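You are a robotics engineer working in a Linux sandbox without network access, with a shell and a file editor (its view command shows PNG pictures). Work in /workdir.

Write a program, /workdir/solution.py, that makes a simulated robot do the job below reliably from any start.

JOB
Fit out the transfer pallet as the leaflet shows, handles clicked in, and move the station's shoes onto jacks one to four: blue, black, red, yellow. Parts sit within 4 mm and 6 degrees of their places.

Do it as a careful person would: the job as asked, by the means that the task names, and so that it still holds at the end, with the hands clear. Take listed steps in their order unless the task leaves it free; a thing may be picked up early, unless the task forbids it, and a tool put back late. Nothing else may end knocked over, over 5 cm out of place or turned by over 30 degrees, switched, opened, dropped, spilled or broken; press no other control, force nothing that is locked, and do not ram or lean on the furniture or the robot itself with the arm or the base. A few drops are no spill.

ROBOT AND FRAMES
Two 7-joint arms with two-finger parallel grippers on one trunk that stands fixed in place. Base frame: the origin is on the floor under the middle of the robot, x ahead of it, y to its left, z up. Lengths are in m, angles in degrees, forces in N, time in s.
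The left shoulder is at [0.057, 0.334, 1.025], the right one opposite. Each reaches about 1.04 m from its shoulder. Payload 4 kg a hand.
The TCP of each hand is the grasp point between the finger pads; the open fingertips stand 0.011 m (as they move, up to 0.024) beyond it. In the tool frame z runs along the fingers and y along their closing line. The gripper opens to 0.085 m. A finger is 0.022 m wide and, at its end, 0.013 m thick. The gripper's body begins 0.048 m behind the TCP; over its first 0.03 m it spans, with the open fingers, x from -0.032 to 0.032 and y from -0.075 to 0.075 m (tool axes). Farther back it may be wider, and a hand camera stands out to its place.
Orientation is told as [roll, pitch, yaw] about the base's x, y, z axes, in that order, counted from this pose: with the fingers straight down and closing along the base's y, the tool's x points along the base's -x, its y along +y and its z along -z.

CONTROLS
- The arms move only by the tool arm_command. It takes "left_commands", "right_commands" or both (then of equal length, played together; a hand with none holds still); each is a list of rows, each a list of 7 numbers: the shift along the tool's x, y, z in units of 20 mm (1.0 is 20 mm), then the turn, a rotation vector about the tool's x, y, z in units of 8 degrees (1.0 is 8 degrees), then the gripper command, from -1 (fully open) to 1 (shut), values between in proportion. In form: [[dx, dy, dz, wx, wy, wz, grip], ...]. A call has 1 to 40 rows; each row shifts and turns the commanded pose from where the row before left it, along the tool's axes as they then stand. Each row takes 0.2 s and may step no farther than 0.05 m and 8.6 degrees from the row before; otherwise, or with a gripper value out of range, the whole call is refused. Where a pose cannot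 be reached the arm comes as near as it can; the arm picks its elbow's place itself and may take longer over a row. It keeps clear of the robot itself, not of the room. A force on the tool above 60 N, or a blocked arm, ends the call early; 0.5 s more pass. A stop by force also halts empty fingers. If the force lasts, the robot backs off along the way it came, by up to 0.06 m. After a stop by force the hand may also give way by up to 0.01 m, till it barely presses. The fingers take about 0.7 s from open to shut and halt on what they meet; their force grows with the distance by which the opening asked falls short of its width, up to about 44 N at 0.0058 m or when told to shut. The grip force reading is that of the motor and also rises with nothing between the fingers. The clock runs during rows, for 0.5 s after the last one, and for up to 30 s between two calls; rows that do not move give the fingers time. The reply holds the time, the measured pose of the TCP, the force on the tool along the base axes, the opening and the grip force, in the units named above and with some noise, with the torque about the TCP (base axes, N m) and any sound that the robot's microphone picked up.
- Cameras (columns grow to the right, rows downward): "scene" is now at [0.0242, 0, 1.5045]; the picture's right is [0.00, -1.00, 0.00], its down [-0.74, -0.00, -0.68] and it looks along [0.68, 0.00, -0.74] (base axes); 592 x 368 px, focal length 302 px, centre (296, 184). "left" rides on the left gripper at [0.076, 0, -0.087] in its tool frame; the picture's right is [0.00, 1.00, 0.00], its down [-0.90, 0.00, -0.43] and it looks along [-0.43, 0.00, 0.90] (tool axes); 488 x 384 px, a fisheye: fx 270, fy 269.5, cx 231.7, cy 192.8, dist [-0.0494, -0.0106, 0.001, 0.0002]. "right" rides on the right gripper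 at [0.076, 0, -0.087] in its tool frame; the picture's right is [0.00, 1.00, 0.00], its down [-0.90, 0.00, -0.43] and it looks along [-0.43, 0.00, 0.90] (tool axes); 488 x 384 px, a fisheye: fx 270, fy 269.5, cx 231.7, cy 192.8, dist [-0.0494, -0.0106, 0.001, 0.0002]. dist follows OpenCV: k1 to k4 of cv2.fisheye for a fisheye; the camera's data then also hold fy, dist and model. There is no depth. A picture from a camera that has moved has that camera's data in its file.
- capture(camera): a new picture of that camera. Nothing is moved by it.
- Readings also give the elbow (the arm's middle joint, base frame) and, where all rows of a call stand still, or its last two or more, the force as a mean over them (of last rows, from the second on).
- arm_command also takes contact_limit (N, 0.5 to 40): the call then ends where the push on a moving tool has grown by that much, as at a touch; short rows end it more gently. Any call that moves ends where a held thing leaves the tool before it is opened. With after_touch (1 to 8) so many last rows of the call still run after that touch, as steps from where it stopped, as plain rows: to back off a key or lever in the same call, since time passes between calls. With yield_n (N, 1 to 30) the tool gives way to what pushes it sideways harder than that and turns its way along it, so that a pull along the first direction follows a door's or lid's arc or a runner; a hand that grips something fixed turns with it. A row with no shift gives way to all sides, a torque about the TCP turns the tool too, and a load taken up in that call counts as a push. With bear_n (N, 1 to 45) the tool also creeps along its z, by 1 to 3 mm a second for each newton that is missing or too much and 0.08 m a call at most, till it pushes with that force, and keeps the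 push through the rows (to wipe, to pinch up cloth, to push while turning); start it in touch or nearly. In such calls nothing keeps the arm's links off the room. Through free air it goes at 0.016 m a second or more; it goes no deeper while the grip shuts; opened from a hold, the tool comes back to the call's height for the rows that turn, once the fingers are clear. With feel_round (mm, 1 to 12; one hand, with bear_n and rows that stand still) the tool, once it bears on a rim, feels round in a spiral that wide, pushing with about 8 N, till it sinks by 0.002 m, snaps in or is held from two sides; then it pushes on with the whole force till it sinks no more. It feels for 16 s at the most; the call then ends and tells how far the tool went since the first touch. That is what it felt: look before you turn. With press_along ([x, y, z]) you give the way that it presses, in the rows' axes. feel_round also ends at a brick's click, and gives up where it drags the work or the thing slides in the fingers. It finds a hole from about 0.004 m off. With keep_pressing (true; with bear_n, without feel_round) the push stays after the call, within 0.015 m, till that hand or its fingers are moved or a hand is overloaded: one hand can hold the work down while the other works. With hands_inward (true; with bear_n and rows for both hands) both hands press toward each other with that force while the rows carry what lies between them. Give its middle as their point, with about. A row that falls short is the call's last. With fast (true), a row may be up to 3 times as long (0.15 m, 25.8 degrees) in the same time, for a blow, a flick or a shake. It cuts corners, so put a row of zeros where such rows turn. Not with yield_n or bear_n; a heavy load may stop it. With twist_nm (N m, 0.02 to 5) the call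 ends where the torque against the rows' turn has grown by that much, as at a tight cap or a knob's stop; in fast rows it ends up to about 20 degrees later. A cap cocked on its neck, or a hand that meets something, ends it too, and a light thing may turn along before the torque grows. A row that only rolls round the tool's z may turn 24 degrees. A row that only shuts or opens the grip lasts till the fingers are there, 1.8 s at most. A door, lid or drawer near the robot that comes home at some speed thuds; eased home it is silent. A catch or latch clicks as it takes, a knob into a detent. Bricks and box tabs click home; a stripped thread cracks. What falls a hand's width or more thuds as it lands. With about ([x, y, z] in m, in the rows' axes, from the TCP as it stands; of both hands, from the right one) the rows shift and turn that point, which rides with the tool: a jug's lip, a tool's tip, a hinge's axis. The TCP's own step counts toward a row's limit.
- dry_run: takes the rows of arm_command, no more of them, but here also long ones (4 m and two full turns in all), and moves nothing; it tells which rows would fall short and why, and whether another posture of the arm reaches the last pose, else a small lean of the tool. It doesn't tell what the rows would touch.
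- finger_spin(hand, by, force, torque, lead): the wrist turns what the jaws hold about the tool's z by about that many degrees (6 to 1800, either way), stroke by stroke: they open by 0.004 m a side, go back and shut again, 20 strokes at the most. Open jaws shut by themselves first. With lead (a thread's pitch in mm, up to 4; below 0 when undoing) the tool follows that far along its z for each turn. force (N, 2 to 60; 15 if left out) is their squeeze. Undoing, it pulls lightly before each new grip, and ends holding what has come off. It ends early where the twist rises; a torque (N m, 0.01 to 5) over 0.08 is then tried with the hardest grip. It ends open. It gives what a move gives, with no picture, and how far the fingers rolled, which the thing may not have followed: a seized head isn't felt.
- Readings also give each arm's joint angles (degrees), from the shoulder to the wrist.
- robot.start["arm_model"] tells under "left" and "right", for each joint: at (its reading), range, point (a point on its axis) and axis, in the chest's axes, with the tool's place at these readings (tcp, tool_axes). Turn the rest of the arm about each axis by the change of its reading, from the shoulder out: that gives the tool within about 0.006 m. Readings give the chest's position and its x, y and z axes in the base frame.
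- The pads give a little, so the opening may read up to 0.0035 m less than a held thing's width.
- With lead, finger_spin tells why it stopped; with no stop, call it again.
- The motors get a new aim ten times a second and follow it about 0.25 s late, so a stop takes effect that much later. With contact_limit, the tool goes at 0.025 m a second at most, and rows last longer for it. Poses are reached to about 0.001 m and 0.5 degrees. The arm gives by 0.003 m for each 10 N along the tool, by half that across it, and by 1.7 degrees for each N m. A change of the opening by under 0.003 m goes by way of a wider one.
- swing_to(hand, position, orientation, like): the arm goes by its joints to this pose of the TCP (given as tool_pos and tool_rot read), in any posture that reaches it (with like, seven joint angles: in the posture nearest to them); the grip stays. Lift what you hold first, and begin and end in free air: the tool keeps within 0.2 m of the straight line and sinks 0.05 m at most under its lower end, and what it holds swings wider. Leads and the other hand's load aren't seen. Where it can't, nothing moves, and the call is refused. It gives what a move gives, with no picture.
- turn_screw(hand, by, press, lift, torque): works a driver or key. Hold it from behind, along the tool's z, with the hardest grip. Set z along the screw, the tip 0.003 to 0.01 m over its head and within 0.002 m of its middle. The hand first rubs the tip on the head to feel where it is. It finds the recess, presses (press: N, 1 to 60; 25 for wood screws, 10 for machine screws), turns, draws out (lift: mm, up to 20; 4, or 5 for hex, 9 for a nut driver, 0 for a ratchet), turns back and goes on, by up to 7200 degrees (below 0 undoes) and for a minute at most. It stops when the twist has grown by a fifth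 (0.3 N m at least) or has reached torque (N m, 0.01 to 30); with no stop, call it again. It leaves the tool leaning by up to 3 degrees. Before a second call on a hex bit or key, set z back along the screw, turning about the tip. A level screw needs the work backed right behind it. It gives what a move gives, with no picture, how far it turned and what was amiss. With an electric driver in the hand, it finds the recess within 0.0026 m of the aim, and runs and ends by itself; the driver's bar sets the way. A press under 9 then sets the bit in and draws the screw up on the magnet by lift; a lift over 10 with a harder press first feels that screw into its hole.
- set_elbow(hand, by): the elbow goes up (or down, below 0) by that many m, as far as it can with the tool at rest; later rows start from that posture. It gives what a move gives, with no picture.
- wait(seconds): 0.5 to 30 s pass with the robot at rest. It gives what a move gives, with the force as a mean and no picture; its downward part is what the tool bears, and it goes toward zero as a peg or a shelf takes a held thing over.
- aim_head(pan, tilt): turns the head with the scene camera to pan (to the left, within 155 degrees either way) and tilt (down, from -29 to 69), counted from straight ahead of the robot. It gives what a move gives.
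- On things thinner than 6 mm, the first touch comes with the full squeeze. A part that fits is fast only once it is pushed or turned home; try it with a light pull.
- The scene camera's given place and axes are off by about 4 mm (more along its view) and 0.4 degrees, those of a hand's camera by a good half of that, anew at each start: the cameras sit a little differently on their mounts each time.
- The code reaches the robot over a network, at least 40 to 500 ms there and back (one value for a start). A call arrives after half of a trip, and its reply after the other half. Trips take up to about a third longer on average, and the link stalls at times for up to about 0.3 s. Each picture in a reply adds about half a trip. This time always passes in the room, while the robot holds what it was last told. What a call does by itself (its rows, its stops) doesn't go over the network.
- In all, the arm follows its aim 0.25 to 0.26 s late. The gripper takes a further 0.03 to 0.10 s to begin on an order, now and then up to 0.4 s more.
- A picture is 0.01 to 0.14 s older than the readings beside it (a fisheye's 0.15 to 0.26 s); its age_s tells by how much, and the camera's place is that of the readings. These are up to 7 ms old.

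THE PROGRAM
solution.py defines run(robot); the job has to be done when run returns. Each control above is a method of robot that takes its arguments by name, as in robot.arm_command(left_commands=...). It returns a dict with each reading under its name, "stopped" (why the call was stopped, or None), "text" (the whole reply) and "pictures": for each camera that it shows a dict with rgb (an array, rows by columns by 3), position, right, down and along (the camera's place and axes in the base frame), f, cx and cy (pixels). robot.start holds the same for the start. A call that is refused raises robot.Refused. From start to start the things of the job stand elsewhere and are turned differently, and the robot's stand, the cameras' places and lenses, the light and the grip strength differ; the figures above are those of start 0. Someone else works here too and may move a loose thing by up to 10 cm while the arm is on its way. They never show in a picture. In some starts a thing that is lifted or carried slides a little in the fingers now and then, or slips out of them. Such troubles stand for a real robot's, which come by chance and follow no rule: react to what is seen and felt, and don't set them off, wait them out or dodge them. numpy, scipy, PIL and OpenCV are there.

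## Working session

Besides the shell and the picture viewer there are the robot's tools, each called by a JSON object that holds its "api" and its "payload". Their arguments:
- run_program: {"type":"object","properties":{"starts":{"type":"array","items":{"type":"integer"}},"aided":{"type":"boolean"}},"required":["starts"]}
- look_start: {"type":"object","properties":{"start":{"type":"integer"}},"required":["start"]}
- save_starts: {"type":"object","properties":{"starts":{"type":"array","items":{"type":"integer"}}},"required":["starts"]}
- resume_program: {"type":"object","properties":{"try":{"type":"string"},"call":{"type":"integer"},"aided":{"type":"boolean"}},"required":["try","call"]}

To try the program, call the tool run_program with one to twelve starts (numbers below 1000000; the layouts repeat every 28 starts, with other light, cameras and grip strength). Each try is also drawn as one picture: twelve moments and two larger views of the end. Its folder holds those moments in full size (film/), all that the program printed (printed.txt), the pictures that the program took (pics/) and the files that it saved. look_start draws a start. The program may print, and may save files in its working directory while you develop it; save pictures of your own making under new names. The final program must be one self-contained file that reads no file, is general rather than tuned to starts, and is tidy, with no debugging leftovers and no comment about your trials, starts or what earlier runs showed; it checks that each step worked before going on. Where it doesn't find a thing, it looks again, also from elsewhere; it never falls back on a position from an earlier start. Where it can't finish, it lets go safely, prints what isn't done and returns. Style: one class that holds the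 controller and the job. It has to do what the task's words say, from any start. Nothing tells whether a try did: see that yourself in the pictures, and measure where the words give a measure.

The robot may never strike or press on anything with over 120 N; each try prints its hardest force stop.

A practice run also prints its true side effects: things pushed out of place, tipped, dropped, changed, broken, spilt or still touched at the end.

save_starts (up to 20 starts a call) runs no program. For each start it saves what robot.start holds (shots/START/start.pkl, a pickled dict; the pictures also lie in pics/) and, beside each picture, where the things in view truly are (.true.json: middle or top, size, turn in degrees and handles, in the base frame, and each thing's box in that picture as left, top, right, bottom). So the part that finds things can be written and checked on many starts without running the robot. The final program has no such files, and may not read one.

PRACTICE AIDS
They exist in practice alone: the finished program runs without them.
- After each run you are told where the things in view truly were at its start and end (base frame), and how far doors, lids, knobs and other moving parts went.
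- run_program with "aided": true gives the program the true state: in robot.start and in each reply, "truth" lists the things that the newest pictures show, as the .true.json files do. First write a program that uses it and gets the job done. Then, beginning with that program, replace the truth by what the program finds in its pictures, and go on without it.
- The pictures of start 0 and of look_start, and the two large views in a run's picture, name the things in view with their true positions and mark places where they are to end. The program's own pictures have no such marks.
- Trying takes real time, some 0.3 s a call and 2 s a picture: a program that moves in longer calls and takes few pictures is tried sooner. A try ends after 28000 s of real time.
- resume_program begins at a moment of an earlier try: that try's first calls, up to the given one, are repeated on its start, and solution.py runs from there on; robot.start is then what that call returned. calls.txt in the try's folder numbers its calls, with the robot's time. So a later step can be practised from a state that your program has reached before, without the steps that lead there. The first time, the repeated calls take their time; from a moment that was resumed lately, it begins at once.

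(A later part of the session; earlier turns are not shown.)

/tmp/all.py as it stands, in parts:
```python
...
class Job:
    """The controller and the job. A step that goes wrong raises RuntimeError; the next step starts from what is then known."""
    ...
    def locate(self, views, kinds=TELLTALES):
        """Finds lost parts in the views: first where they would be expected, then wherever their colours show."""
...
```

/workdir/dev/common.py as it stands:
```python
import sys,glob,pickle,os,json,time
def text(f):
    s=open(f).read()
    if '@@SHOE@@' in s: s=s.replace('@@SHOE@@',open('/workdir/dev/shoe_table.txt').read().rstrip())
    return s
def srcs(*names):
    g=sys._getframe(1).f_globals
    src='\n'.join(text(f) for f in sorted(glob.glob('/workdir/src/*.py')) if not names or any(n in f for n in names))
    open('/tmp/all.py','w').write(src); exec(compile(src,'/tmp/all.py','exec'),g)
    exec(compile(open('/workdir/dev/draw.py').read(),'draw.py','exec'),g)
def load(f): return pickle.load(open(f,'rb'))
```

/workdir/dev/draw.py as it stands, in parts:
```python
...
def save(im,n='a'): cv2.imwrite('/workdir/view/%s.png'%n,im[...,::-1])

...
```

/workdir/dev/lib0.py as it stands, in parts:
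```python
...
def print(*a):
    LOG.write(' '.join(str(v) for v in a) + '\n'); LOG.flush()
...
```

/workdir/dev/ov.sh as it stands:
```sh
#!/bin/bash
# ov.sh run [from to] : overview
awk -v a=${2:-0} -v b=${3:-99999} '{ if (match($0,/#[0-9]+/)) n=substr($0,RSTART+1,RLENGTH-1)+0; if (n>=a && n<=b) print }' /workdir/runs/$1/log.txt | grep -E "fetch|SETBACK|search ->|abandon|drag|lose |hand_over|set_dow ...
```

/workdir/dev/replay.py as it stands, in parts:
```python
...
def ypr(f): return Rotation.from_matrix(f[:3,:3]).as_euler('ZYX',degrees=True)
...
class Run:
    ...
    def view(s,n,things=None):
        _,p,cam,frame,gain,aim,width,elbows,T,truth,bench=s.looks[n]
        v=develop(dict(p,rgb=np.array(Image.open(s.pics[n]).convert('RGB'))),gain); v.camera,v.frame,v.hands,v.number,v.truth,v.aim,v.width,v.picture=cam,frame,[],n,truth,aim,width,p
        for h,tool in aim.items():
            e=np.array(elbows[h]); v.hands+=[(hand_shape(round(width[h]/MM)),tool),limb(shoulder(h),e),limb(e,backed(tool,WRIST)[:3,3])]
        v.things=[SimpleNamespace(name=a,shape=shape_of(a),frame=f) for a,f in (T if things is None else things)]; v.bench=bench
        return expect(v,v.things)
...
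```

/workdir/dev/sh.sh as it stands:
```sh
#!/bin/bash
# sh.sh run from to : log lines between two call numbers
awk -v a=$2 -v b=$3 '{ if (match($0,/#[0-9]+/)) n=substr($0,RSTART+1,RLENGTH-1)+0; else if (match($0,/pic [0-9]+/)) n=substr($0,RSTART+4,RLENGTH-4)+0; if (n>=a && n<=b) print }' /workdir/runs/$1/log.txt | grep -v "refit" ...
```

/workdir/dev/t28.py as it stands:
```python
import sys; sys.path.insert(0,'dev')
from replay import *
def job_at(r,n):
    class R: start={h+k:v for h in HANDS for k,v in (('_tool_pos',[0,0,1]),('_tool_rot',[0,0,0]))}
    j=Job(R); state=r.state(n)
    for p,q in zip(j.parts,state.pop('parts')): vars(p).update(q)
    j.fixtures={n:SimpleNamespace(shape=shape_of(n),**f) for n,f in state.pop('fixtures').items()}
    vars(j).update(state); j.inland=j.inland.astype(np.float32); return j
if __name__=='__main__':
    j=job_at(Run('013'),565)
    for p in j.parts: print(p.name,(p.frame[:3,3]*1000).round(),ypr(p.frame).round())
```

{"api": "run_program", "payload": {"starts": [128,125,118], "aided": true}}

```text
start 128: the program ran to its end; ended at 622 s after 272 calls; force stops 0; side effects: pl shoe black is still touched; picture: runs/019_start128/film.png
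truly, at the start (base frame, m): jack post middle [0.581, 0.438, 0.774], turned -156.0 degrees; toe rest middle [0.542, -0.281, 0.788], turned -16.0 degrees; jack post middle [0.554, 0.268, 0.774], turned -161.0 degrees; toe rest middle [0.638, -0.078, 0.788], turned -34.0 degrees; jack post middle [0.546, 0.055, 0.774], turned -13.0 degrees; toe rest middle [0.529, 0.165, 0.788], turned 88.0 degrees; jack post middle [0.634, 0.041, 0.774], turned -176.0 degrees; toe rest middle [0.536, -0.355, 0.788], turned -115.0 degrees; small lasted shoe middle [0.841, 0.435, 0.765], turned -63.0 degrees; small lasted shoe middle [0.759, 0.231, 0.828], turned 180.0 degrees; small lasted shoe middle [0.759, 0.143, 0.828], turned 180.0 degrees; small lasted shoe middle [0.759, 0.055, 0.828], turned 180.0 degrees; pallet handle middle [0.593, -0.255, 0.774], turned 0.0 degrees; pallet handle middle [0.593, -0.38, 0.774], turned 0.0 degrees
truly, at the end (base frame, m): jack post middle [0.581, 0.438, 0.774], turned -156.0 degrees; toe rest middle [0.542, -0.281, 0.788], turned -16.0 degrees; jack post middle [0.554, 0.268, 0.774], turned -161.0 degrees; toe rest middle [0.638, -0.078, 0.788], turned -34.0 degrees; jack post middle [0.546, 0.055, 0.774], turned -13.0 degrees; toe rest middle [0.529, 0.165, 0.788], turned 88.0 degrees; jack post middle [0.634, 0.041, 0.774], turned -176.0 degrees; toe rest middle [0.536, -0.355, 0.788], turned -115.0 degrees; small lasted shoe middle [0.841, 0.435, 0.765], turned -63.0 degrees; small lasted shoe middle [0.759, 0.231, 0.828], turned 180.0 degrees; small lasted shoe middle [0.759, 0.143, 0.828], turned 180.0 degrees; small lasted shoe middle [0.762, 0.056, 0.85], turned -180.0 degrees; pallet handle middle [0.593, -0.255, 0.774],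 turned 0.0 degrees; pallet handle middle [0.593, -0.38, 0.774], turned 0.0 degrees; leaflet middle [1.025, -0.04, 0.873], turned -92.0 degrees; transfer pallet middle [0.76, -0.245, 0.752], turned -90.0 degrees

start 125: the program ran to its end; ended at 127 s after 50 calls; force stops 0; side effects: pl shoe black is still touched; picture: runs/019_start125/film.png
truly, at the start (base frame, m): jack post middle [0.57, 0.355, 0.774], turned -80.0 degrees; toe rest middle [0.631, -0.213, 0.788], turned -24.0 degrees; jack post middle [0.537, 0.238, 0.774], turned 22.0 degrees; toe rest middle [0.552, 0.051, 0.788], turned 63.0 degrees; jack post middle [0.593, 0.16, 0.778], turned -90.0 degrees; toe rest middle [0.527, -0.008, 0.788], turned 160.0 degrees; jack post middle [0.532, -0.234, 0.774], turned -180.0 degrees; toe rest middle [0.639, 0.054, 0.788], turned -72.0 degrees; small lasted shoe middle [0.735, 0.373, 0.771], turned -52.0 degrees; small lasted shoe middle [0.759, 0.231, 0.828], turned 180.0 degrees; small lasted shoe middle [0.759, 0.143, 0.828], turned 180.0 degrees; small lasted shoe middle [0.759, 0.055, 0.828], turned 180.0 degrees; pallet handle middle [0.593, -0.255, 0.774], turned 0.0 degrees; pallet handle middle [0.593, -0.38, 0.774], turned 0.0 degrees; transfer pallet middle [0.76, -0.245, 0.752], turned -90.0 degrees
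truly, at the end (base frame, m): jack post middle [0.57, 0.355, 0.774], turned -80.0 degrees; toe rest middle [0.631, -0.213, 0.788], turned -24.0 degrees; jack post middle [0.537, 0.238, 0.774], turned 22.0 degrees; toe rest middle [0.552, 0.051, 0.788], turned 63.0 degrees; jack post middle [0.593, 0.16, 0.778], turned -90.0 degrees; toe rest middle [0.527, -0.008, 0.788], turned 160.0 degrees; jack post middle [0.532, -0.234, 0.774], turned -180.0 degrees; toe rest middle [0.639, 0.054, 0.788], turned -72.0 degrees; small lasted shoe middle [0.735, 0.373, 0.771], turned -52.0 degrees; small lasted shoe middle [0.759, 0.231, 0.828], turned 180.0 degrees; small lasted shoe middle [0.759, 0.143, 0.828], turned 180.0 degrees; small lasted shoe middle [0.718, 0.033, 0.87], turned 179.0 degrees; pallet handle middle [0.593, -0.255, 0.774], turned 0.0 degrees; pallet handle middle [0.593, -0.38, 0.774], turned 0.0 degrees; leaflet middle [1.034, 0.015, 0.873], turned -101.0 degrees; transfer pallet middle [0.76, -0.245, 0.752], turned -90.0 degrees

start 118: the program ran to its end; ended at 797 s after 377 calls; force stops 0; side effects: none; picture: runs/019_start118/film.png
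truly, at the start (base frame, m): jack post middle [0.543, 0.313, 0.774], turned -155.0 degrees; toe rest middle [0.541, -0.193, 0.788], turned -168.0 degrees; jack post middle [0.593, 0.23, 0.778], turned -90.0 degrees; toe rest middle [0.542, -0.053, 0.788], turned 74.0 degrees; jack post middle [0.639, 0.396, 0.774], turned 26.0 degrees; toe rest middle [0.537, -0.296, 0.788], turned -160.0 degrees; jack post middle [0.543, 0.077, 0.774], turned -1.0 degrees; toe rest middle [0.64, -0.335, 0.788], turned 94.0 degrees; small lasted shoe middle [0.769, 0.392, 0.772], turned -167.0 degrees; small lasted shoe middle [0.759, 0.231, 0.828], turned 180.0 degrees; small lasted shoe middle [0.759, 0.143, 0.828], turned 180.0 degrees; small lasted shoe middle [0.759, 0.055, 0.828], turned 180.0 degrees; pallet handle middle [0.593, -0.255, 0.774], turned 0.0 degrees; pallet handle middle [0.593, -0.38, 0.774], turned 0.0 degrees; transfer pallet middle [0.76, -0.245, 0.752], turned -90.0 degrees
truly, at the end (base frame, m): jack post middle [0.543, 0.313, 0.774], turned -155.0 degrees; toe rest middle [0.541, -0.193, 0.788], turned -168.0 degrees; jack post middle [0.593, 0.23, 0.778], turned -90.0 degrees; toe rest middle [0.542, -0.053, 0.788], turned 74.0 degrees; jack post middle [0.639, 0.396, 0.774], turned 26.0 degrees; toe rest middle [0.537, -0.296, 0.788], turned -160.0 degrees; jack post middle [0.543, 0.077, 0.774], turned -1.0 degrees; toe rest middle [0.64, -0.335, 0.788], turned 94.0 degrees; small lasted shoe middle [0.769, 0.392, 0.772], turned -167.0 degrees; small lasted shoe middle [0.759, 0.231, 0.828], turned 180.0 degrees; small lasted shoe middle [0.759, 0.144, 0.828], turned 179.0 degrees; small lasted shoe middle [0.759, 0.055, 0.828], turned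 180.0 degrees; pallet handle middle [0.593, -0.255, 0.774], turned 0.0 degrees; pallet handle middle [0.593, -0.38, 0.774], turned 0.0 degrees; transfer pallet middle [0.76, -0.245, 0.752], turned -90.0 degrees; scrap tray middle [0.645, 0.9, 0.755], turned -90.0 degrees
```

```bash
cd /workdir; for s in 128 125 118; do echo == $s; grep -E " X |^X|insert ->|STOP|went since" runs/019_start$s/log.txt | sed 's/^ *//; s/ tcp \[[^]]*\]//; s/ strain.*//' | cut -c1-125; done
```

```text
== 128
X grip 30 -14 56 0 contact [-20 -1 65] y [0 -1 0] gap [0.]
X lifted T[0.6 -0.5 -0.8] y179 t2 F [0.3, 0.6, -2.0] T [0.04, -0.11, 0.02] gf 18.8 0.0443
X moved T[0.1 -1 1.3] y179 t3 F [-0.6, 0.5, -2.8] T [-0.01, -0.06, 0.01] gf 19.0 0.0443
X waited T[-1 0 2.3] y179 t4 F [-0.1, 0.2, -2.9] T [0.03, -0.06, 0.01] gf 19.0 0.0443
#38 right n22 STOP [791.8 54.3 876.8] F[-1.3 0.5 -2] w43.9 3
#39 arm_command ! the right tool went since the first touch: [0.0011, -0.0009, -0.0138] / stopped in row 1 (right hand): it s
#39 right n1 STOP [792.3 53.7 862.2] F[1.8 -0.2 -0.9] w43.9 
#41 insert -> True [-1.2 1.4 1.3][0.7 1 0] (10s)
X grip 30 -24 56 0 contact [-34 -2 65] y [0 -1 0] gap [0.]
X lifted T[0.8 -1.2 0.5] y176 t1 F [-0.2, -0.1, -2.0] T [0.02, -0.01, 0.02] gf 17.9 0.0441
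X moved T[0.5 -0.2 1.6] y176 t1 F [-0.4, -0.7, -3.1] T [0.0, -0.03, 0.02] gf 18.0 0.0441
X waited T[0.5 -0.2 1.6] y176 t2 F [-0.2, -0.3, -1.8] T [-0.02, -0.05, 0.0] gf 18.1 0.0435
#82 right n22 STOP [779.6 53.7 865.3] F[1.7 0.6 -2.7] w43.5 3
#86 right n10 STOP [780.7 53.7 861.6] F[5.1 1.5 -2.5] w43.5 6
#90 insert -> True [2.4 1.5 0.6][0.2 0.1 0.1] (13s)
X grip 30 -32 58 0 contact [-44 -2 67] y [0 -1 0] gap [0.]
X lifted T[0.9 -0.9 1] y177 t0 F [-0.9, -0.6, -2.8] T [-0.03, 0.02, 0.01] gf 18.9 0.0448
X moved T[1 -1.5 0.8] y177 t0 F [-0.5, 0.2, -3.0] T [-0.04, 0.0, 0.01] gf 18.9 0.0448
X waited T[1 -1.5 0.8] y177 t0 F [0.4, -0.1, -2.9] T [-0.05, 0.02, 0.0] gf 18.3 0.0446
#131 right n22 STOP [776.2 50 862.1] F[-0.4 -0.5 -1.8] w44.6 3
#133 insert -> True [1.7 -2.6 0.1][-0.4 0.2 0] (7s)
X grip 40 -9 57 0 contact [-16 -1 64] y [0 -1 0] gap [0.]
X lifted T[1 -1.2 -0.1] y178 t0 F [-0.3, 0.3, -2.5] T [-0.03, -0.06, -0.02] gf 19.8 0.0448
X moved T[1.2 -1.6 0.4] y178 t1 F [-0.4, 1.0, -2.1] T [-0.03, -0.08, -0.01] gf 19.5 0.0448
X waited T[1.2 -1.5 0.4] y178 t1 F [0.4, -0.6, -2.5] T [-0.06, -0.09, 0.0] gf 19.7 0.0448
#174 right n23 STOP [792 53.5 877.9] F[-0.2 -0.3 -1.7] w44.8 3
#175 arm_command ! the right tool went since the first touch: [0.0027, 0.0006, -0.0187] / stopped in row 1 (right hand): it s
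#175 right n1 STOP [795.4 52.4 859.2] F[2.5 -0.5 -1] w44.8 
#177 insert -> True [1.1 0.1 -1.2][1 1.8 0] (8s)
X grip 40 -18 59 0 contact [-27 -1 66] y [0 -1 0] gap [0.]
X lifted T[0.5 -0.8 0.7] y178 t1 F [0.5, 0.2, -3.1] T [0.0, -0.03, 0.01] gf 19.4 0.0446
X moved T[0.6 -0.6 1.1] y178 t2 F [-0.2, 0.2, -1.9] T [-0.03, -0.02, 0.03] gf 17.7 0.0436
X waited T[-0.4 0.4 2.1] y177 t4 F [0.8, 0.5, -3.0] T [-0.01, -0.03, 0.0] gf 17.8 0.0436
#218 right n22 STOP [784.6 51.3 884] F[-0.5 0.3 -1.5] w43.6 3
#219 arm_command ! the right tool went since the first touch: [0.0007, 0.0015, -0.017] / stopped in row 1 (right hand): it sa
#219 right n1 STOP [784.2 53.5 864.5] F[1 -0.7 -0.4] w43.6 
#221 insert -> True [-0.1 2.4 0.3][0.6 0.7 0.1] (9s)
X grip 30 -40 62 0 contact [-56 -2 73] y [0 -1 0] gap [0.]
X lifted T[0.5 -1.1 0.5] y178 t1 F [-1.4, 0.2, -1.9] T [0.01, 0.0, 0.02] gf 19.0 0.0492
X moved T[1.5 -1.7 0.8] y178 t1 F [0.4, -0.3, -2.0] T [-0.01, -0.01, 0.0] gf 19.4 0.0492
X waited T[1.5 -1.7 0.8] y178 t1 F [-0.4, 0.4, -2.4] T [0.01, -0.01, 0.01] gf 19.0 0.0492
#262 right n22 STOP [764.7 52.2 876.7] F[-0.5 -0.3 -1.8] w48.9 3
#264 right n14 STOP [764.9 52.4 876.7] F[-0.9 0.4 -1] w48.9 6
#266 right n17 STOP [764.9 52.4 876.7] F[-0.2 0 -0.1] w48.9 10
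#268 insert -> False [11.7 1.9 21.5][0.2 -10.3 1] (9s)
X failed the black has slid in the fingers
== 125
X grip 20 -18 55 0 contact [-21 -1 64] y [0 -1 0] gap [0.]
#9 right n14 STOP [785.5 51.5 864] F[1 0.5 0] w68.5 6
X failed the right hand met something on its way to the black
X grip 20 -28 55 0 contact [-36 -3 65] y [0 -1 0] gap [0.]
X lifted T[-0.1 -2 0.4] y178 t9 F [-0.4, -0.7, -2.2] T [-0.01, -0.03, -0.02] gf 18.6 0.0444
X moved T[1.6 -2.2 0.2] y178 t9 F [-0.2, -0.4, -2.8] T [-0.04, -0.03, -0.01] gf 18.8 0.0444
X waited T[1.6 -2.2 0.2] y178 t10 F [-0.2, -0.3, -2.6] T [-0.03, -0.04, 0.0] gf 18.0 0.0444
#43 right n6 STOP [744 30.9 899.9] F[0.9 0.3 -1.7] w44.4 
#46 right n9 STOP [744.6 28.1 906.8] F[0.6 -1 -3] w44.4 
#49 right n9 STOP [743.2 29 906.5] F[-0.2 -0.9 -2.8] w44.4 
X failed the right hand did not get where it was sent
== 118
X grip 40 -22 62 0 contact [-30 -2 68] y [0 -1 0] gap [0.]
X lifted T[1.7 -1.9 -1.5] y180 t0 F [-0.2, -0.9, -2.3] T [0.0, -0.04, -0.02] gf 22.6 0.0441
X moved T[1.1 -1.3 -0.3] y180 t0 F [-0.2, 0.0, -2.8] T [0.02, -0.04, -0.01] gf 22.4 0.0441
X waited T[1.1 -1.3 -0.5] y180 t1 F [-0.3, 0.3, -2.3] T [-0.02, -0.06, -0.03] gf 23.1 0.0441
#40 right n23 STOP [779.7 53.3 867.5] F[0.9 -0.2 -0.5] w43.9 3
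#42 right n9 STOP [780.4 53.4 865.6] F[4.3 0.9 -1.4] w43.3 6
#47 insert -> True [2.8 1.5 0.9][0.4 -0.1 -0.1] (11s)
X grip 40 -14 58 0 contact [-22 -1 65] y [0 -1 0] gap [0.]
X lifted T[1.2 -0.5 -0.1] y176 t6 F [0.8, 0.7, -2.5] T [-0.02, -0.02, 0.01] gf 20.8 0.0439
X moved T[1.6 -0.5 0.5] y176 t6 F [0.7, 0.1, -2.7] T [0.01, -0.05, 0.01] gf 20.6 0.0439
X waited T[1.6 -0.5 0.5] y176 t6 F [0.2, 0.4, -3.4] T [-0.03, -0.05, -0.03] gf 20.4 0.0439
#88 right n23 STOP [789.1 54.2 865.9] F[1 1.2 -2.5] w43.9 3
#92 right n10 STOP [789.5 53.5 864.6] F[3.4 2.4 -2.2] w43.9 6
#96 right n12 STOP [790.5 53.5 862.4] F[2 0.4 1] w43.9 10
#101 insert -> True [3.8 1.8 0.7][0.1 -0.4 -0.1] (18s)
X grip 40 -18 60 8 contact [-27 -2 67] y [0.09 -0.99 -0.11] gap [0.]
X lifted T[0.3 -0.7 0] y179 t1 F [0.2, 0.1, -3.1] T [0.0, -0.06, -0.02] gf 23.0 0.0432
X moved T[0.4 -1.4 0.2] y179 t1 F [-0.9, 0.2, -2.3] T [0.02, -0.05, 0.03] gf 22.3 0.0432
X waited T[0.4 -1.4 0.1] y179 t1 F [-1.0, -0.9, -3.4] T [-0.03, -0.01, -0.02] gf 22.5 0.0432
#142 right n22 STOP [784.1 52.2 881.4] F[0 0.4 -1.6] w43.2 3
#143 arm_command ! the right tool went since the first touch: [0.0013, -0.0021, -0.0186] / stopped in row 1 (right hand): it 
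#143 right n1 STOP [785.2 48.7 862.1] F[1.2 0.2 -0.7] w43.2 
#145 insert -> True [0 -2.5 -0.7][-0.1 0.9 0] (8s)
X grip 30 -24 56 8 contact [-31 -2 66] y [0.07 -0.99 -0.12] gap [0.]
X lifted T[0.9 -1.7 -0.2] y-179 t0 F [-1.2, -0.1, -2.0] T [-0.02, -0.03, -0.01] gf 22.7 0.0435
X moved T[1.6 -1.2 -0.3] y-179 t0 F [0.0, -0.6, -2.9] T [0.01, -0.04, 0.01] gf 22.6 0.0435
X waited T[1.6 -1.2 -0.3] y-180 t0 F [-0.9, 0.2, -3.0] T [-0.01, -0.04, 0.01] gf 22.7 0.0431
#186 right n23 STOP [780.4 51.4 880.7] F[0.7 1 -3] w43.1 3
#187 arm_command ! the right tool went since the first touch: [0.0033, 0.0001, -0.0033] / stopped in row 1 (right hand): it s
#187 right n1 STOP [784 51.5 861] F[0.5 0.3 -2.5] w43.1 
#189 insert -> True [-0.7 -0.4 -0.7][-0.5 2.1 0.1] (11s)
X grip 30 -28 54 0 contact [-40 -3 66] y [0 -1 0] gap [0.]
X lifted T[1 -1.4 1.2] y177 t1 F [-0.5, -0.4, -2.2] T [-0.01, -0.02, -0.01] gf 22.2 0.0442
X moved T[-0.2 -1.8 0.9] y177 t1 F [-1.1, 0.3, -2.6] T [-0.05, -0.02, 0.0] gf 21.5 0.0442
X waited T[-0.3 -1.8 1.9] y177 t1 F [0.0, -0.7, -3.2] T [-0.01, -0.01, -0.03] gf 21.8 0.0442
#230 right n22 STOP [777.9 53.5 877.5] F[-0.4 -0.6 -2.9] w44.2 3
#231 arm_command ! the right tool went since the first touch: [0.0018, 0.0009, -0.0023] / stopped in row 1 (right hand): it s
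#231 right n1 STOP [778.9 53.9 860.8] F[0.1 -0.9 -1] w44.0 
#233 insert -> True [0.4 0 1.8][-0.7 0.5 0] (16s)
X grip 35 -20 56 0 contact [-28 -2 66] y [0 -1 0] gap [0.]
X lifted T[-0.3 -1.3 0.4] y176 t2 F [-0.5, 0.4, -3.2] T [-0.03, -0.05, -0.01] gf 20.8 0.0439
X moved T[-0.5 -1.3 1.5] y176 t2 F [-0.1, -1.2, -2.8] T [0.0, -0.03, -0.02] gf 20.9 0.0439
X waited T[-0.5 -1.3 1.5] y176 t2 F [-0.1, -0.6, -1.8] T [0.01, -0.06, 0.02] gf 21.0 0.0439
#274 right n23 STOP [785.6 52.9 878.5] F[0.6 0.7 -1] w43.9 3
#275 arm_command ! the right tool went since the first touch: [0.0014, 0.0015, -0.0156] / stopped in row 1 (right hand): it s
#275 right n1 STOP [784 54.4 860.4] F[1.2 0.7 -1.5] w43.9 
#277 insert -> True [-1.1 1.5 -0.5][-0.5 1.4 0] (8s)
X grip 30 -62 58 0 contact [-75 1 73] y [0 -1 0] gap [0.]
X lifted T[1 -0.7 1.3] y178 t0 F [0.7, -0.1, -2.6] T [-0.03, 0.07, 0.02] gf 22.3 0.0622
X moved T[0.9 -1 -0.3] y178 t0 F [-0.5, -0.3, -3.0] T [0.0, 0.05, 0.01] gf 22.4 0.0622
X waited T[0.9 -1 0.7] y178 t1 F [-0.1, -0.4, -3.0] T [-0.04, 0.06, 0.04] gf 22.8 0.0622
#318 right n22 STOP [744 56.1 860.3] F[1.2 -1.5 -1.7] w62.0 3
#322 insert -> True [-0.6 -0.9 1][0 0.2 0] (6s)
X grip 30 -92 62 0 contact [-96 2 73] y [0 -1 0] gap [0.]
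X lifted T[2.5 -0.5 -1] y180 t0 F [-0.1, -0.4, -3.1] T [0.02, 0.12, -0.01] gf 22.4 0.0631
X moved T[2.3 -1.2 1.4] y-180 t1 F [0.6, -0.7, -2.3] T [0.03, 0.14, 0.03] gf 22.3 0.0631
X waited T[3.3 -1.2 1.4] y-180 t1 F [0.1, -0.3, -2.5] T [-0.01, 0.12, -0.01] gf 22.7 0.0631
#362 right n24 STOP [713.2 57.2 881.2] F[0.5 -0.1 -2.4] w63.1 3
#363 arm_command ! the right tool went since the first touch: [0.0016, -0.0008, -0.0169] / stopped in row 1 (right hand): it 
#363 right n1 STOP [714.8 56.4 862.8] F[0.5 -0.2 -0.9] w63.1 
#365 right n9 STOP [716.7 56.9 862.9] F[2.4 0.2 -1] w62.8 6
#370 right n12 STOP [716.9 57 862.7] F[-0.6 -0.6 1.8] w62.8 10
#372 insert -> True [5.4 -1.3 3.6][-0.1 -2.4 -0.1] (14s)
```

```bash
cd /workdir; dev/sh.sh 018_start128 697 714 260 | grep -v "^track\|^follow"; echo; dev/sh.sh 018_start128 757 774 260 | grep -v "^track\|^follow"; echo;  dev/sh.sh 018_start134 510 606 220 | grep -v "^track\|^follow"
```

```text
#697 measure_load -> True [2.2 0.5 11.5][-5.2 11.6 2.2] T[-0.2 -0.6 0.7] y93 t62 bar 0.46 (20s)
#697 t1517 hand_over cost 16.0 at [-90 2 70] z [0.5 0 -0.9] y [0 1 0] w 66 o 85
#707 measure_load -> True [1.6 0.7 12.9][-5.5 12.3 2.5] T[0.3 1.6 1.2] y95 t18 bar 0.48 (14s)
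#708 left hand out of reach, approached as far as the arm can: row 32 (row 32: joint 6 at its end (1 is at the shoulder); short by 0.007 m and 0.0 degrees)
#708 left n33 STOP [628.2 66.3 1125.7] F[0.1 1.4 -1.5] w85.3 
#708 t1552 unwind left [18.7, 54.6, -1.9, 4.8, -12.2, 117.9, -121.5]
#710 unwind -> [17.3, 46.2, -6.3, 23.1, -8.1, 108.1, -120.1] 
#711 left hand out of reach, approached as far as the arm can: row 4 (row 4: joint 6 at its end (1 is at the shoulder); short by 0.006 m and 0.0 degrees)
#711 left n5 STOP [626.5 64.9 1125.8] F[0.2 -0.3 0.6] w85.3 
#711 t1556 unwind left [18.6, 55.1, -5.9, 3.8, -8.7, 118.6, -122.0]
#713 unwind -> [17.4, 46.1, -6.3, 23.6, -8.3, 108.1, -120.3] 
#714 left hand out of reach, approached as far as the arm can: row 4 (row 4: joint 6 at its end (1 is at the shoulder); short by 0.006 m and 0.0 degrees)
#714 left n5 STOP [627.9 64.5 1126.9] F[-0.4 0.6 -1] w85.3 
SETBACK the left hand did not get where it was sent
#714 t1560 deliver red
#714 t1560 hand_over cost 17.8 at [-90 2 71] z [0.7 0 -0.7] y [0 -1 0] w 66 o 85

#757 measure_load -> True [-44.1 0.4 -17.8][2.7 -56.5 -6.2] T[2.2 2.9 1.1] y114 t55 bar 0.55 (25s)
#757 t1656 hand_over cost 6.8 at [-14 -1 48] z [0.3 0 -1] y [0 -1 0] w 43 o 69
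#767 measure_load -> True [-42.5 2.6 -17.1][1.7 -54.7 -9] T[0.6 0.3 1.4] y96 t59 bar 0.55 (16s)
#768 right hand out of reach, approached as far as the arm can: row 20 (row 20: joint 4, 6 at its end (1 is at the shoulder); short by 0.009 m and 0.0 degrees)
#768 right n20 STOP [679.6 -133.5 1039.5] F[-0.9 0.4 -0.1] w85.4 
#768 t1690 unwind right [-0.7, 70.0, -2.7, 3.4, -44.3, 116.6, -95.3]
#770 unwind -> [-5.7, 63.5, -32.2, 21.7, -16.1, 106.0, -93.0] (3s)
#771 right hand out of reach, approached as far as the arm can: row 3 (row 3: joint 4, 6 at its end (1 is at the shoulder); short by 0.009 m and 0.0 degrees)
#771 right n3 STOP [676.9 -132.5 1038.6] F[-0.1 -0.6 -0.5] w85.4 
#771 t1696 unwind right [-1.6, 69.6, -31.2, 5.7, -15.8, 114.6, -95.7]
#773 unwind -> [-5.5, 63.4, -31.7, 22.0, -16.0, 105.9, -93.1] 
#774 right hand out of reach, approached as far as the arm can: row 3 (row 3: joint 4, 6 at its end (1 is at the shoulder); short by 0.01 m and 0.0 degrees)
#774 right n3 STOP [676.7 -136.1 1040.3] F[0.1 -0.5 0.2] w85.4 
SETBACK the right hand did not get where it was sent
#774 t1700 deliver red
#774 t1700 hand_over cost 7.5 at [-3 -1 56] z [0.3 0 -1] y [0 -1 0] w 44 o 70

#518 attach -> grip force 40.7 width 43.2 bar 0.51 
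#523 sight_load -> [2.3 -1.9 10.2][-2.4 8.1 3.5] T[2.6 -1.4 0.6] y152 t41 
#523 t1003 deliver red
#523 t1003 hand_over cost 16.1 at [-90 2 70] z [0.5 0 -0.9] y [0 1 0] w 66 o 85
#533 measure_load -> True [-1.6 -1.7 9.5][-4.5 6.2 4.1] T[-0.1 0.5 1.8] y94 t21 bar 0.55 (16s)
#534 left hand out of reach, approached as far as the arm can: row 34 (row 34: joint 6 at its end (1 is at the shoulder); short by 0.009 m and 0.0 degrees)
#534 left n35 STOP [630.5 63.1 1095.6] F[-0.8 0.5 0.7] w85.2 
#534 t1034 unwind left [19.2, 56.9, -5.5, 6.2, -7.4, 117.2, -120.9]
#536 unwind -> [18.3, 48.7, -6.1, 23.8, -6.9, 107.9, -119.7] 
#537 left hand out of reach, approached as far as the arm can: row 4 (row 4: joint 6 at its end (1 is at the shoulder); short by 0.009 m and 0.0 degrees)
#537 left n5 STOP [630.2 63.6 1094.6] F[-0.4 -0.2 -0.3] w85.2 
#537 t1038 unwind left [19.3, 57.4, -5.6, 5.0, -7.2, 117.9, -121.1]
#539 unwind -> [18.3, 48.9, -6.0, 23.5, -7.0, 108.0, -119.6] 
#540 left hand out of reach, approached as far as the arm can: row 4 (row 4: joint 6 at its end (1 is at the shoulder); short by 0.009 m and 0.0 degrees)
#540 left n5 STOP [630.2 63 1093.9] F[-0.1 0 -0.2] w85.2 
SETBACK the left hand did not get where it was sent
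#540 t1041 deliver red
#540 t1041 hand_over cost 20.4 at [-90 2 71] z [0.7 0 -0.7] y [0 1 0] w 66 o 85
#550 measure_load -> True [-1.9 -2.4 10][-2.5 6.8 4.1] T[0.2 0.1 1.5] y101 t27 bar 0.55 (14s)
#562 attach -> grip force 41.6 width 63.1 bar 0.55 
#567 sight_load -> [-0.4 1.1 1][-0.3 -0.1 0.5] T[1.6 4.2 2.9] y100 t27 
#567 t1093 deliver red
#567 t1093 hand_over cost 7.8 at [-16 -1 55] z [0.3 0 -1] y [0 -1 0] w 43 o 69
#577 measure_load -> True [-3.2 -0.4 5.2][-0.8 -0.1 2] T[1.3 -1.5 0.4] y100 t28 bar 0.55 (16s)
#590 attach -> grip force 40.9 width 45.0 bar 0.42 
#595 sight_load -> [0.7 0.7 0.4][-0.7 0.4 0.4] T[-0.6 -2.7 0.2] y99 t27 
#595 t1145 deliver red
#595 t1145 set_down cost 1.2 pallet [818 -390 798][0 0 0] tilt 15 az 3 str 0.1
#598 sight_load -> [0.7 0.7 0.4][-0.7 0.4 0.4] T[2.3 -1.2 2.9] y179 t1 
#600 right n23 STOP [794.4 -388.2 877.2] F[1 0.4 -1.1] w44.5 3
#602 insert -> True [-0.9 1.8 1.8][0 -0.1 0] (7s)
#606 t1164 fetch yellow [817 41 784][0 0 0] cost 1.0 right at [-14 -1 56] z [0.5 0 -0.9] y [0 -1 0] w 43 o 68 tilt 30 az 0 str 0.5
```

```bash
cd /workdir/dev; python3 - <<'E'
from replay import *
r=Run('018_start125'); L=[n for n in r.looks if 895<n<930 or 1100<n<1130]; print(L)
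ims=[]
for n in (900,903,910,913,1113,1124):
    n=min(r.looks,key=lambda k:abs(k-n)); v=r.view(n); im=cv2.resize(v.image.clip(0,255).astype(np.uint8),(660,440)); cv2.putText(im,str(n),(10,25),0,0.8,(255,255,0),2); ims.append(im)
    print(n,[(t['centre'],t['yaw'],t['tilt']) for t in v.truth if 'shoe' in t['name']])
save(np.vstack([np.hstack(ims[:3]),np.hstack(ims[3:])]))
E
```

```text
[902, 905, 908, 911, 913, 916, 919, 922, 925, 927, 1102, 1104, 1113, 1116, 1119, 1122, 1124, 1127]
902 [([0.785, 0.357, 0.771], -90.0, 82), ([0.758, -0.125, 0.841], -178.0, 10), ([0.755, -0.28, 0.827], -144.0, 152), ([0.759, -0.2, 0.841], -177.0, 1)]
902 [([0.785, 0.357, 0.771], -90.0, 82), ([0.758, -0.125, 0.841], -178.0, 10), ([0.755, -0.28, 0.827], -144.0, 152), ([0.759, -0.2, 0.841], -177.0, 1)]
911 [([0.785, 0.357, 0.771], -90.0, 82), ([0.758, -0.125, 0.841], -178.0, 10), ([0.755, -0.28, 0.827], -144.0, 152), ([0.759, -0.2, 0.841], -177.0, 1)]
913 [([0.785, 0.357, 0.771], -90.0, 82), ([0.758, -0.125, 0.841], -178.0, 10), ([0.755, -0.28, 0.827], -144.0, 152), ([0.759, -0.2, 0.841], -177.0, 1)]
1113 [([0.785, 0.357, 0.771], -90.0, 82), ([0.653, 0.45, 0.765], -145.0, 78), ([0.755, -0.28, 0.827], -144.0, 153), ([0.759, -0.2, 0.841], -177.0, 1)]
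1124 [([0.785, 0.357, 0.771], -90.0, 82), ([0.653, 0.45, 0.765], -145.0, 78), ([0.755, -0.28, 0.827], -144.0, 153), ([0.759, -0.2, 0.841], -177.0, 1)]
```

View /workdir/view/a.png

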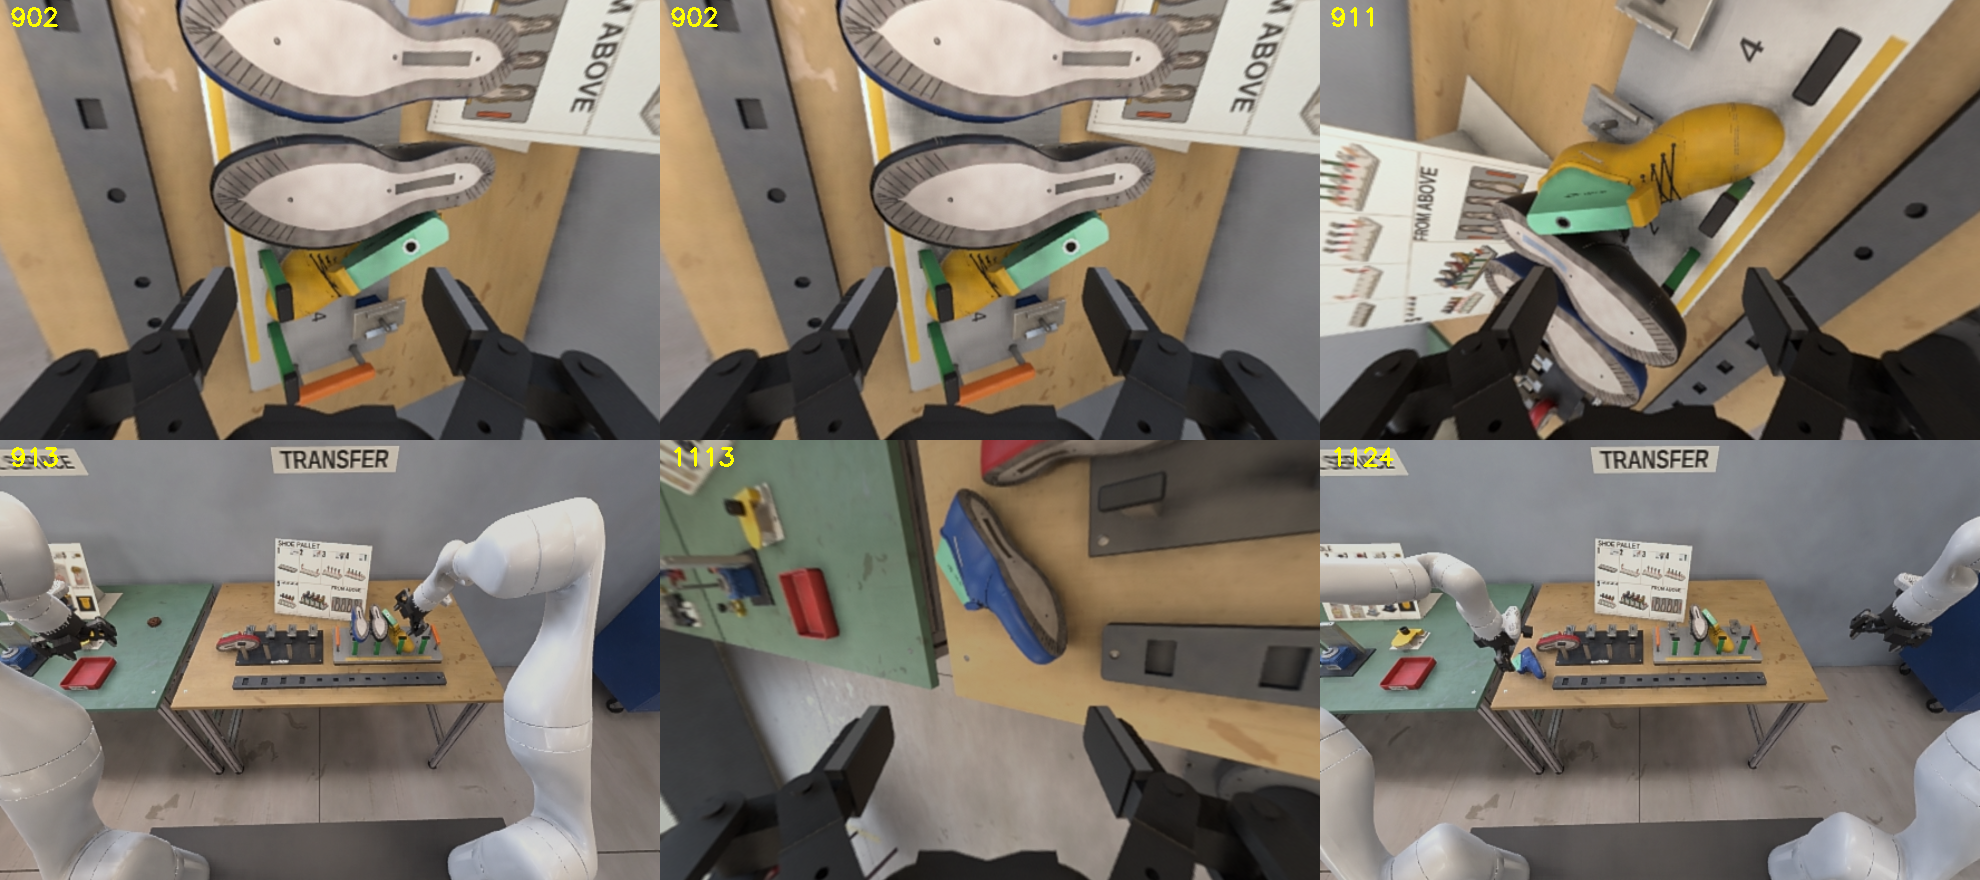

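```bash
cd /workdir/dev; ls ../runs/018_start125/state1* | tr '\n' ' ' | sed 's/..\/runs\/018_start125\///g'; cat > t40.py <<'E'
"""t40.py run state view... : replays locate"""
from t28 import *
import time
r=Run(sys.argv[1]); j=job_at(r,int(sys.argv[2])); a,b=map(int,sys.argv[3:5])
views=[r.view(n) for n in r.looks if a<=n<=b]
G=Job.locate.__globals__
def sh(f): return '%s%s'%((f[:3,3]*1000).round().astype(int),ypr(f).round().astype(int))
fn=G['find_near']
def find_near2(v,shape,seed,paint,bench):
    T=time.time(); f=fn(v,shape,seed,paint,bench); print('  seed',paint,(seed*1000).round(),len(v),'->',sh(f.frame),'q%.2f m%.2f c%.1f'%(f.quality,f.match,f.covered),'%.0fs'%(time.time()-T)); return f
G['find_near']=find_near2
ad=Job.adopt
def adopt(s,views,kind,shape,frame,bar):
    ok=ad(s,views,kind,shape,frame,bar); print('  adopt',kind,sh(frame),bar,ok); return ok
Job.adopt=adopt
pl=Job.plausible
def plausible(s,shape,frame):
    ok=pl(s,shape,frame)
    if not ok: print('  implausible',sh(frame))
    return ok
Job.plausible=plausible
print([p.name for p in j.parts if p.frame is None]); j.locate(views); print([p.name for p in j.parts if p.frame is None])
print({(t['name'],*t['centre'],t['yaw'],t['tilt']) for v in views for t in v.truth or [] if 'shoe' in t['name']})
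E
python3 t40.py 018_start125 1109 1113 1124
```

```text
state1004.z state1017.z state1023.z state1039.z state1054.z state1057.z state1082.z state1104.z state1109.z state1124.z state1152.z state1167.z state1195.z state1210.z state1219.z state1229.z state1244.z state1259.z state1269.z state1284.z state1300.z state1328.z state1342.z state1370.z state1385.z state1401.z state1416.z state1425.z state1438.z state1453.z state1482.z state1497.z state1525.z state1540.z state1551.z ['blue']
  seed blue [670. 450. 769.] 5 -> [674 517 752][36  4 78] q0.63 m0.66 c5.7 3s
  seed white [990. 200. 745.] 2 -> [1005   76  750][-107   -4   68] q0.32 m0.47 c1.7 1s
  seed mint [690. 510. 745.] 5 -> [675 517 752][36  4 78] q0.63 m0.67 c5.7 3s
  adopt shoe [675 517 752][36  4 78] 0.62 False
  adopt shoe [675 517 752][36  4 78] 0.62 False
  seed white [690. 510. 745.] 5 -> [697 551 837][ 63  -3 169] q0.24 m0.31 c4.4 2s
  seed white [720. 560. 877.] 1 -> [627 577 745][-166   -4  -38] q0.47 m0.52 c0.9 0s
  seed mint [ 640. -260.  877.] 1 -> [ 629 -269  849][146 -54  38] q0.33 m0.51 c0.4 0s
  seed mint [660. 480. 877.] 4 -> [674 517 752][36  4 79] q0.62 m0.66 c4.8 1s
  adopt shoe [675 517 752][36  4 78] 0.52 False
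  adopt shoe [675 517 752][36  4 78] 0.52 False
  adopt shoe [675 517 752][36  4 78] 0.52 False
  seed white [820. 100. 877.] 1 -> [896 181 815][ 95  -6 -46] q0.46 m0.59 c0.9 0s
  seed white [ 940. -170.  745.] 1 -> [1047 -164  768][ 40 -20 -60] q0.25 m0.40 c0.4 0s
  seed mint [ 620. -100.  877.] 1 -> [674 -87 770][106  13 -39] q0.23 m0.40 c0.9 0s
  seed mint [ 670. -110.  817.] 1 -> [690 -92 752][ 68  19 -33] q0.23 m0.40 c0.8 0s
  adopt shoe [675 517 752][36  4 78] 0.52 False
  adopt shoe [675 517 752][36  4 78] 0.52 False
  adopt shoe [675 517 752][36  4 78] 0.52 False
  seed white [ 790. -140.  877.] 1 -> [ 900 -171  765][ 17 -34 -19] q0.26 m0.46 c0.6 1s
  seed white [640. 530. 841.] 4 -> [669 456 742][-86   0   0] q0.17 m0.27 c3.4 2s
  seed mint [ 620. -330.  877.] 1 -> [ 622 -340  856][157 -47  80] q0.21 m0.35 c0.5 0s
  seed mint [ 670. -360.  817.] 1 -> [ 658 -366  766][-114  -19   34] q0.20 m0.32 c0.9 0s
  adopt shoe [675 517 752][36  4 78] 0.52 False
  adopt shoe [675 517 752][36  4 78] 0.52 False
  adopt shoe [675 517 752][36  4 78] 0.52 False
['blue']
{('small lasted shoe', 0.653, 0.45, 0.765, -145.0, 78), ('small lasted shoe', 0.785, 0.357, 0.771, -90.0, 82), ('small lasted shoe', 0.755, -0.28, 0.827, -144.0, 153), ('small lasted shoe', 0.759, -0.2, 0.841, -177.0, 1)}
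```

```bash
cd /workdir; grep -h "refit" runs/01[6-9]*/log.txt | awk '{print $2,$3}' | sort | uniq -c; grep -E "is not where|has shifted|has moved" runs/01[0-9]*/log.txt | sed 's/runs\///; s/\/log.txt: *SETBACK//' | uniq -c | head -30; grep "refit pallet" runs/018_start133/log.txt | tail -12
```

```text
    242 pallet True
    108 station True
      2 011_start2 something near the handle has moved
      1 013_start2 something near the post has moved
      8 013_start2 something near the red has moved
     10 013_start2 the yellow is not where it was
      1 016_start12 something near the post has moved
      1 016_start12 the post is not where it was
      1 016_start19 something near the post has moved
      2 016_start2 the red has shifted
      6 016_start2 the red is not where it was
      1 016_start27 something near the handle has moved
      2 016_start9 the handle has shifted
      2 016_start9 the blue is not where it was
      1 016_start9 the blue has shifted
      4 016_start9 the blue is not where it was
      1 018_start118 something near the blue has moved
      1 018_start125 something near the yellow has moved
      1 018_start134 something near the post has moved
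    refit pallet True [-1.2 -0.4 -0.4][0 0 -0.2]
    refit pallet True [-0.3 -0.5 0][0 0 0]
    refit pallet True [0.5 1.2 0.4][0 0 0]
    refit pallet True [0.6 0.3 -0.2][0 0 0]
    refit pallet True [-1.1 -0.7 0.1][0 0 0]
    refit pallet True [-0.1 -0.2 1.1][0 0 0.1]
    refit pallet True [0.6 0.6 -0.2][0 0 -0.2]
    refit pallet True [0.2 0.4 -0.2][0 0 0]
    refit pallet True [-0.1 -1.6 -0.2][0 0 0.1]
    refit pallet True [0.3 -0.6 -0.1][0 0 0]
    refit pallet True [-1.7 -0.5 0.1][0 0 0.3]
    refit pallet True [0.1 -1 -0.4][0 0 0.1]
```

```bash
cd /workdir; dev/ov.sh 018_start133 949 | cut -c1-100 | head -90
```

```text
#949 fetch black [818 53 784] c1.4 right at [-17 -1 62] w 43 o 68 tilt 30 az -0 s0.6
#965 set_down c0.1 pallet [816 -201 800] tilt 30 az 1 s0.0
SETBACK the black has slid in the fingers
#992 set_down c0.4 pallet [816 -201 800] tilt 13 az 17 s0.3
SETBACK the black has slid in the fingers
#1027 hand_over c10.8 at [-85 2 66] w 66 o 85
#1029 lose black [660 -40 890][-70 18 -3]
SETBACK the black has left the right hand
#1044 lose blue [818 -114 799]
#1044 search -> blue black|  (42s)
#1058 lose post [818 -114 750]
#1058 lose rest [702 -114 750][180 0 0]
#1058 search -> post rest blue black|  (87s)
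#1072 lose handle [760 -49 750]
#1072 search -> handle rest blue black| [912 -140 753][104 13 -57] (112s)
#1086 lose post [912 -140 753][104 13 -57]
#1086 search -> post rest blue black| [760 -49 750] (105s)
#1100 search -> post rest blue black|  (109s)
#1128 search -> post rest blue black|  (107s)
#1143 search -> rest black| [945 -117 760][-159 56 37] (59s)
#1158 lose post [945 -117 760][-159 56 37]
#1158 lose blue [774 -224 761][-12 -1 -13]
#1158 search -> post rest blue black|  (86s)
#1172 lose handle [760 -49 750]
#1172 search -> handle post rest blue black|  (92s)
#1186 search -> handle post rest blue black|  (93s)
#1214 search -> post rest blue black| [760 -48 750][-180 0 0] (113s)
#1242 search -> post rest blue black|  (118s)
#1256 search -> post rest blue black|  (79s)
#1284 search -> post rest blue black|  (109s)
#1312 search -> post rest blue black|  (92s)
#1327 search -> post blue black| [703 -112 750][177 2 -7] (56s)
#1342 search -> blue black|  (53s)
#1370 lose post [910 -188 742][-163 33 -2]
#1370 search -> post black| [814 -108 799][-3 -3 -9] (84s)
#1385 search -> post black|  (41s)
#1415 search -> post black|  (69s)
#1430 search -> post black|  (43s)
#1458 search -> post black|  (64s)
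#1486 search -> post black|  (72s)
#1500 search -> post black|  (50s)
#1528 search -> post black|  (63s)
#1528 fetch blue [814 -108 799][-3 -3 -9] c6.0 left at [-17 -1 62] w 43 o 68 tilt 35 az -17 s0.2
#1544 set_down c4.2 station [817 54 786] tilt 27 az 4 s0.1
#1545 lose blue [806 -60 837][-3 -2 -6]
SETBACK the blue has left the left hand
#1560 lose handle [760 -48 750][-180 0 0]
#1560 lose rest [703 -112 750][177 2 -7]
#1560 search -> handle post rest blue black|  (78s)
#1574 search -> post rest blue black| [756 -43 750][-179 0 0] (67s)
#1588 lose handle [759 -443 750]
#1588 search -> post blue black| [701 -108 755][178 5 -12] (64s)
#1617 lose rest [701 -108 755][178 5 -12]
#1617 search -> post rest blue black|  (97s)
#1631 lose handle [756 -43 750][-179 0 0]
#1631 search -> handle post blue black| [701 -106 756][179 5 -13] (74s)
#1645 lose rest [701 -106 756][179 5 -13]
#1645 search -> post rest blue black| [756 -43 750][-180 0 0] (63s)
#1660 search -> post blue black| [697 -108 752][175 1 -11] (49s)
#1675 search -> post black| [808 -102 803][-2 -12 -11] (53s)
#1675 press handle
#1681 press -> False (19s)
#1681 press handle
#1685 press -> False (6s)
#1685 press handle
#1691 press -> False (9s)
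#1691 press handle
#1695 press -> False (8s)
#1695 fetch handle [760 -436 750][1 0 0] c5.7 right at [5 0 36] w 14 o 40 tilt 15 az 1 s0.0
#1710 set_down c0.9 pallet [759 -443 750] tilt 15 az 1 s0.0
SETBACK the handle does not go into its place
VERDICT han 7/1/0! han 30/0/0! pos 11/0/10! pos 6/1/0! pos 7/0/0! pos 6/0/0! res 11/1/17! res 5/1/0!
END calls 1728 4411 real 5143 cpu 1827
```

```bash
cd /workdir/dev; python3 t40.py 018_start133 1044 1045 1058 | cut -c1-120 | head -60; python3 - <<'E'
from replay import *
r=Run('018_start133'); L=[n for n in r.looks if 1030<n<1059]; print(L)
ims=[]
for n in L[:2]+L[4:8]:
    v=r.view(n); im=cv2.resize(v.image.clip(0,255).astype(np.uint8),(660,440)); cv2.putText(im,str(n),(10,25),0,0.8,(255,255,0),2); ims.append(im)
save(np.vstack([np.hstack(ims[:3]),np.hstack(ims[3:])]))
E
```

```text
['blue', 'black']
  seed blue [ 810. -100.  830.] 4 -> [ 823 -110  788][-10   0   0] q0.33 m0.47 c3.7 2s
  seed blue [ 740. -430.  878.] 2 -> [ 728 -475  778][-97  51  -2] q0.32 m0.53 c1.4 1s
  seed white [820. -90. 878.] 4 -> [695 -89 790][176   0   0] q0.30 m0.44 c4.1 2s
  seed white [690. -90. 866.] 4 -> [ 701 -115  768][128  49  15] q0.24 m0.42 c2.9 1s
  seed mint [ 700. -280.  770.] 3 -> [ 694 -330  809][ 143   74 -133] q0.25 m0.46 c0.9 1s
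  seed mint [910. 550. 878.] 1 -> [923 561 777][-37 -35  37] q0.38 m0.58 c0.9 0s
  adopt shoe [ 820 -107  789][-9  0  0] 0.62 False
  seed blue [860. -50. 746.] 4 -> [829 -78 760][152  48  -5] q0.19 m0.36 c3.2 1s
  seed blue [ 770. -660.  830.] 3 -> [ 798 -724  771][-78  25  42] q0.20 m0.40 c1.7 1s
  seed white [1070. -660.  878.] 3 -> [1166 -718  779][  12   70 -111] q0.20 m0.41 c2.3 1s
  seed white [1230. -530.  878.] 2 -> [1274 -604  770][-124  -13   73] q0.20 m0.40 c1.5 1s
  seed mint [ 700. -200.  782.] 4 -> [ 733 -166  750][-52  21 -15] q0.24 m0.43 c2.7 1s
  adopt shoe [ 818 -106  790][-9  0  0] 0.52 False
  seed blue [ 760. -590.  854.] 3 -> [ 812 -607  760][-63  29  53] q0.21 m0.42 c1.9 1s
  seed blue [ 810. -360.  782.] 2 -> [ 858 -425  740][-97   1  69] q0.28 m0.46 c0.6 0s
  seed white [560. 570. 878.] 2 -> [563 644 750][ 0 21 59] q0.23 m0.43 c1.5 1s
  seed white [ 970. -410.  878.] 2 -> [ 972 -553  813][-150   19   76] q0.21 m0.42 c1.6 1s
  adopt shoe [ 817 -105  790][-8  0  0] 0.52 False
  seed blue [ 920. -220.  746.] 3 -> [ 957 -210  780][ 18 -23 -44] q0.17 m0.35 c2.3 1s
  seed blue [ 860. -200.  770.] 4 -> [ 949 -191  767][ 21 -28 -28] q0.14 m0.33 c2.4 1s
  seed white [ 930. -180.  746.] 3 -> [1003 -210  788][130  64 -12] q0.21 m0.43 c1.5 1s
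  seed white [770. 570. 830.] 2 -> [789 705 769][102 -16 -35] q0.25 m0.46 c1.2 1s
  adopt shoe [ 815 -107  790][-7  0 -3] 0.52 False
['blue', 'black']
{('small lasted shoe', 0.726, 0.402, 0.772, -171.0, 32), ('small lasted shoe', 0.453, -0.165, 0.043, 165.0, 178), ('smal
[1033, 1036, 1039, 1042, 1044, 1047, 1050, 1053, 1056, 1058]
```

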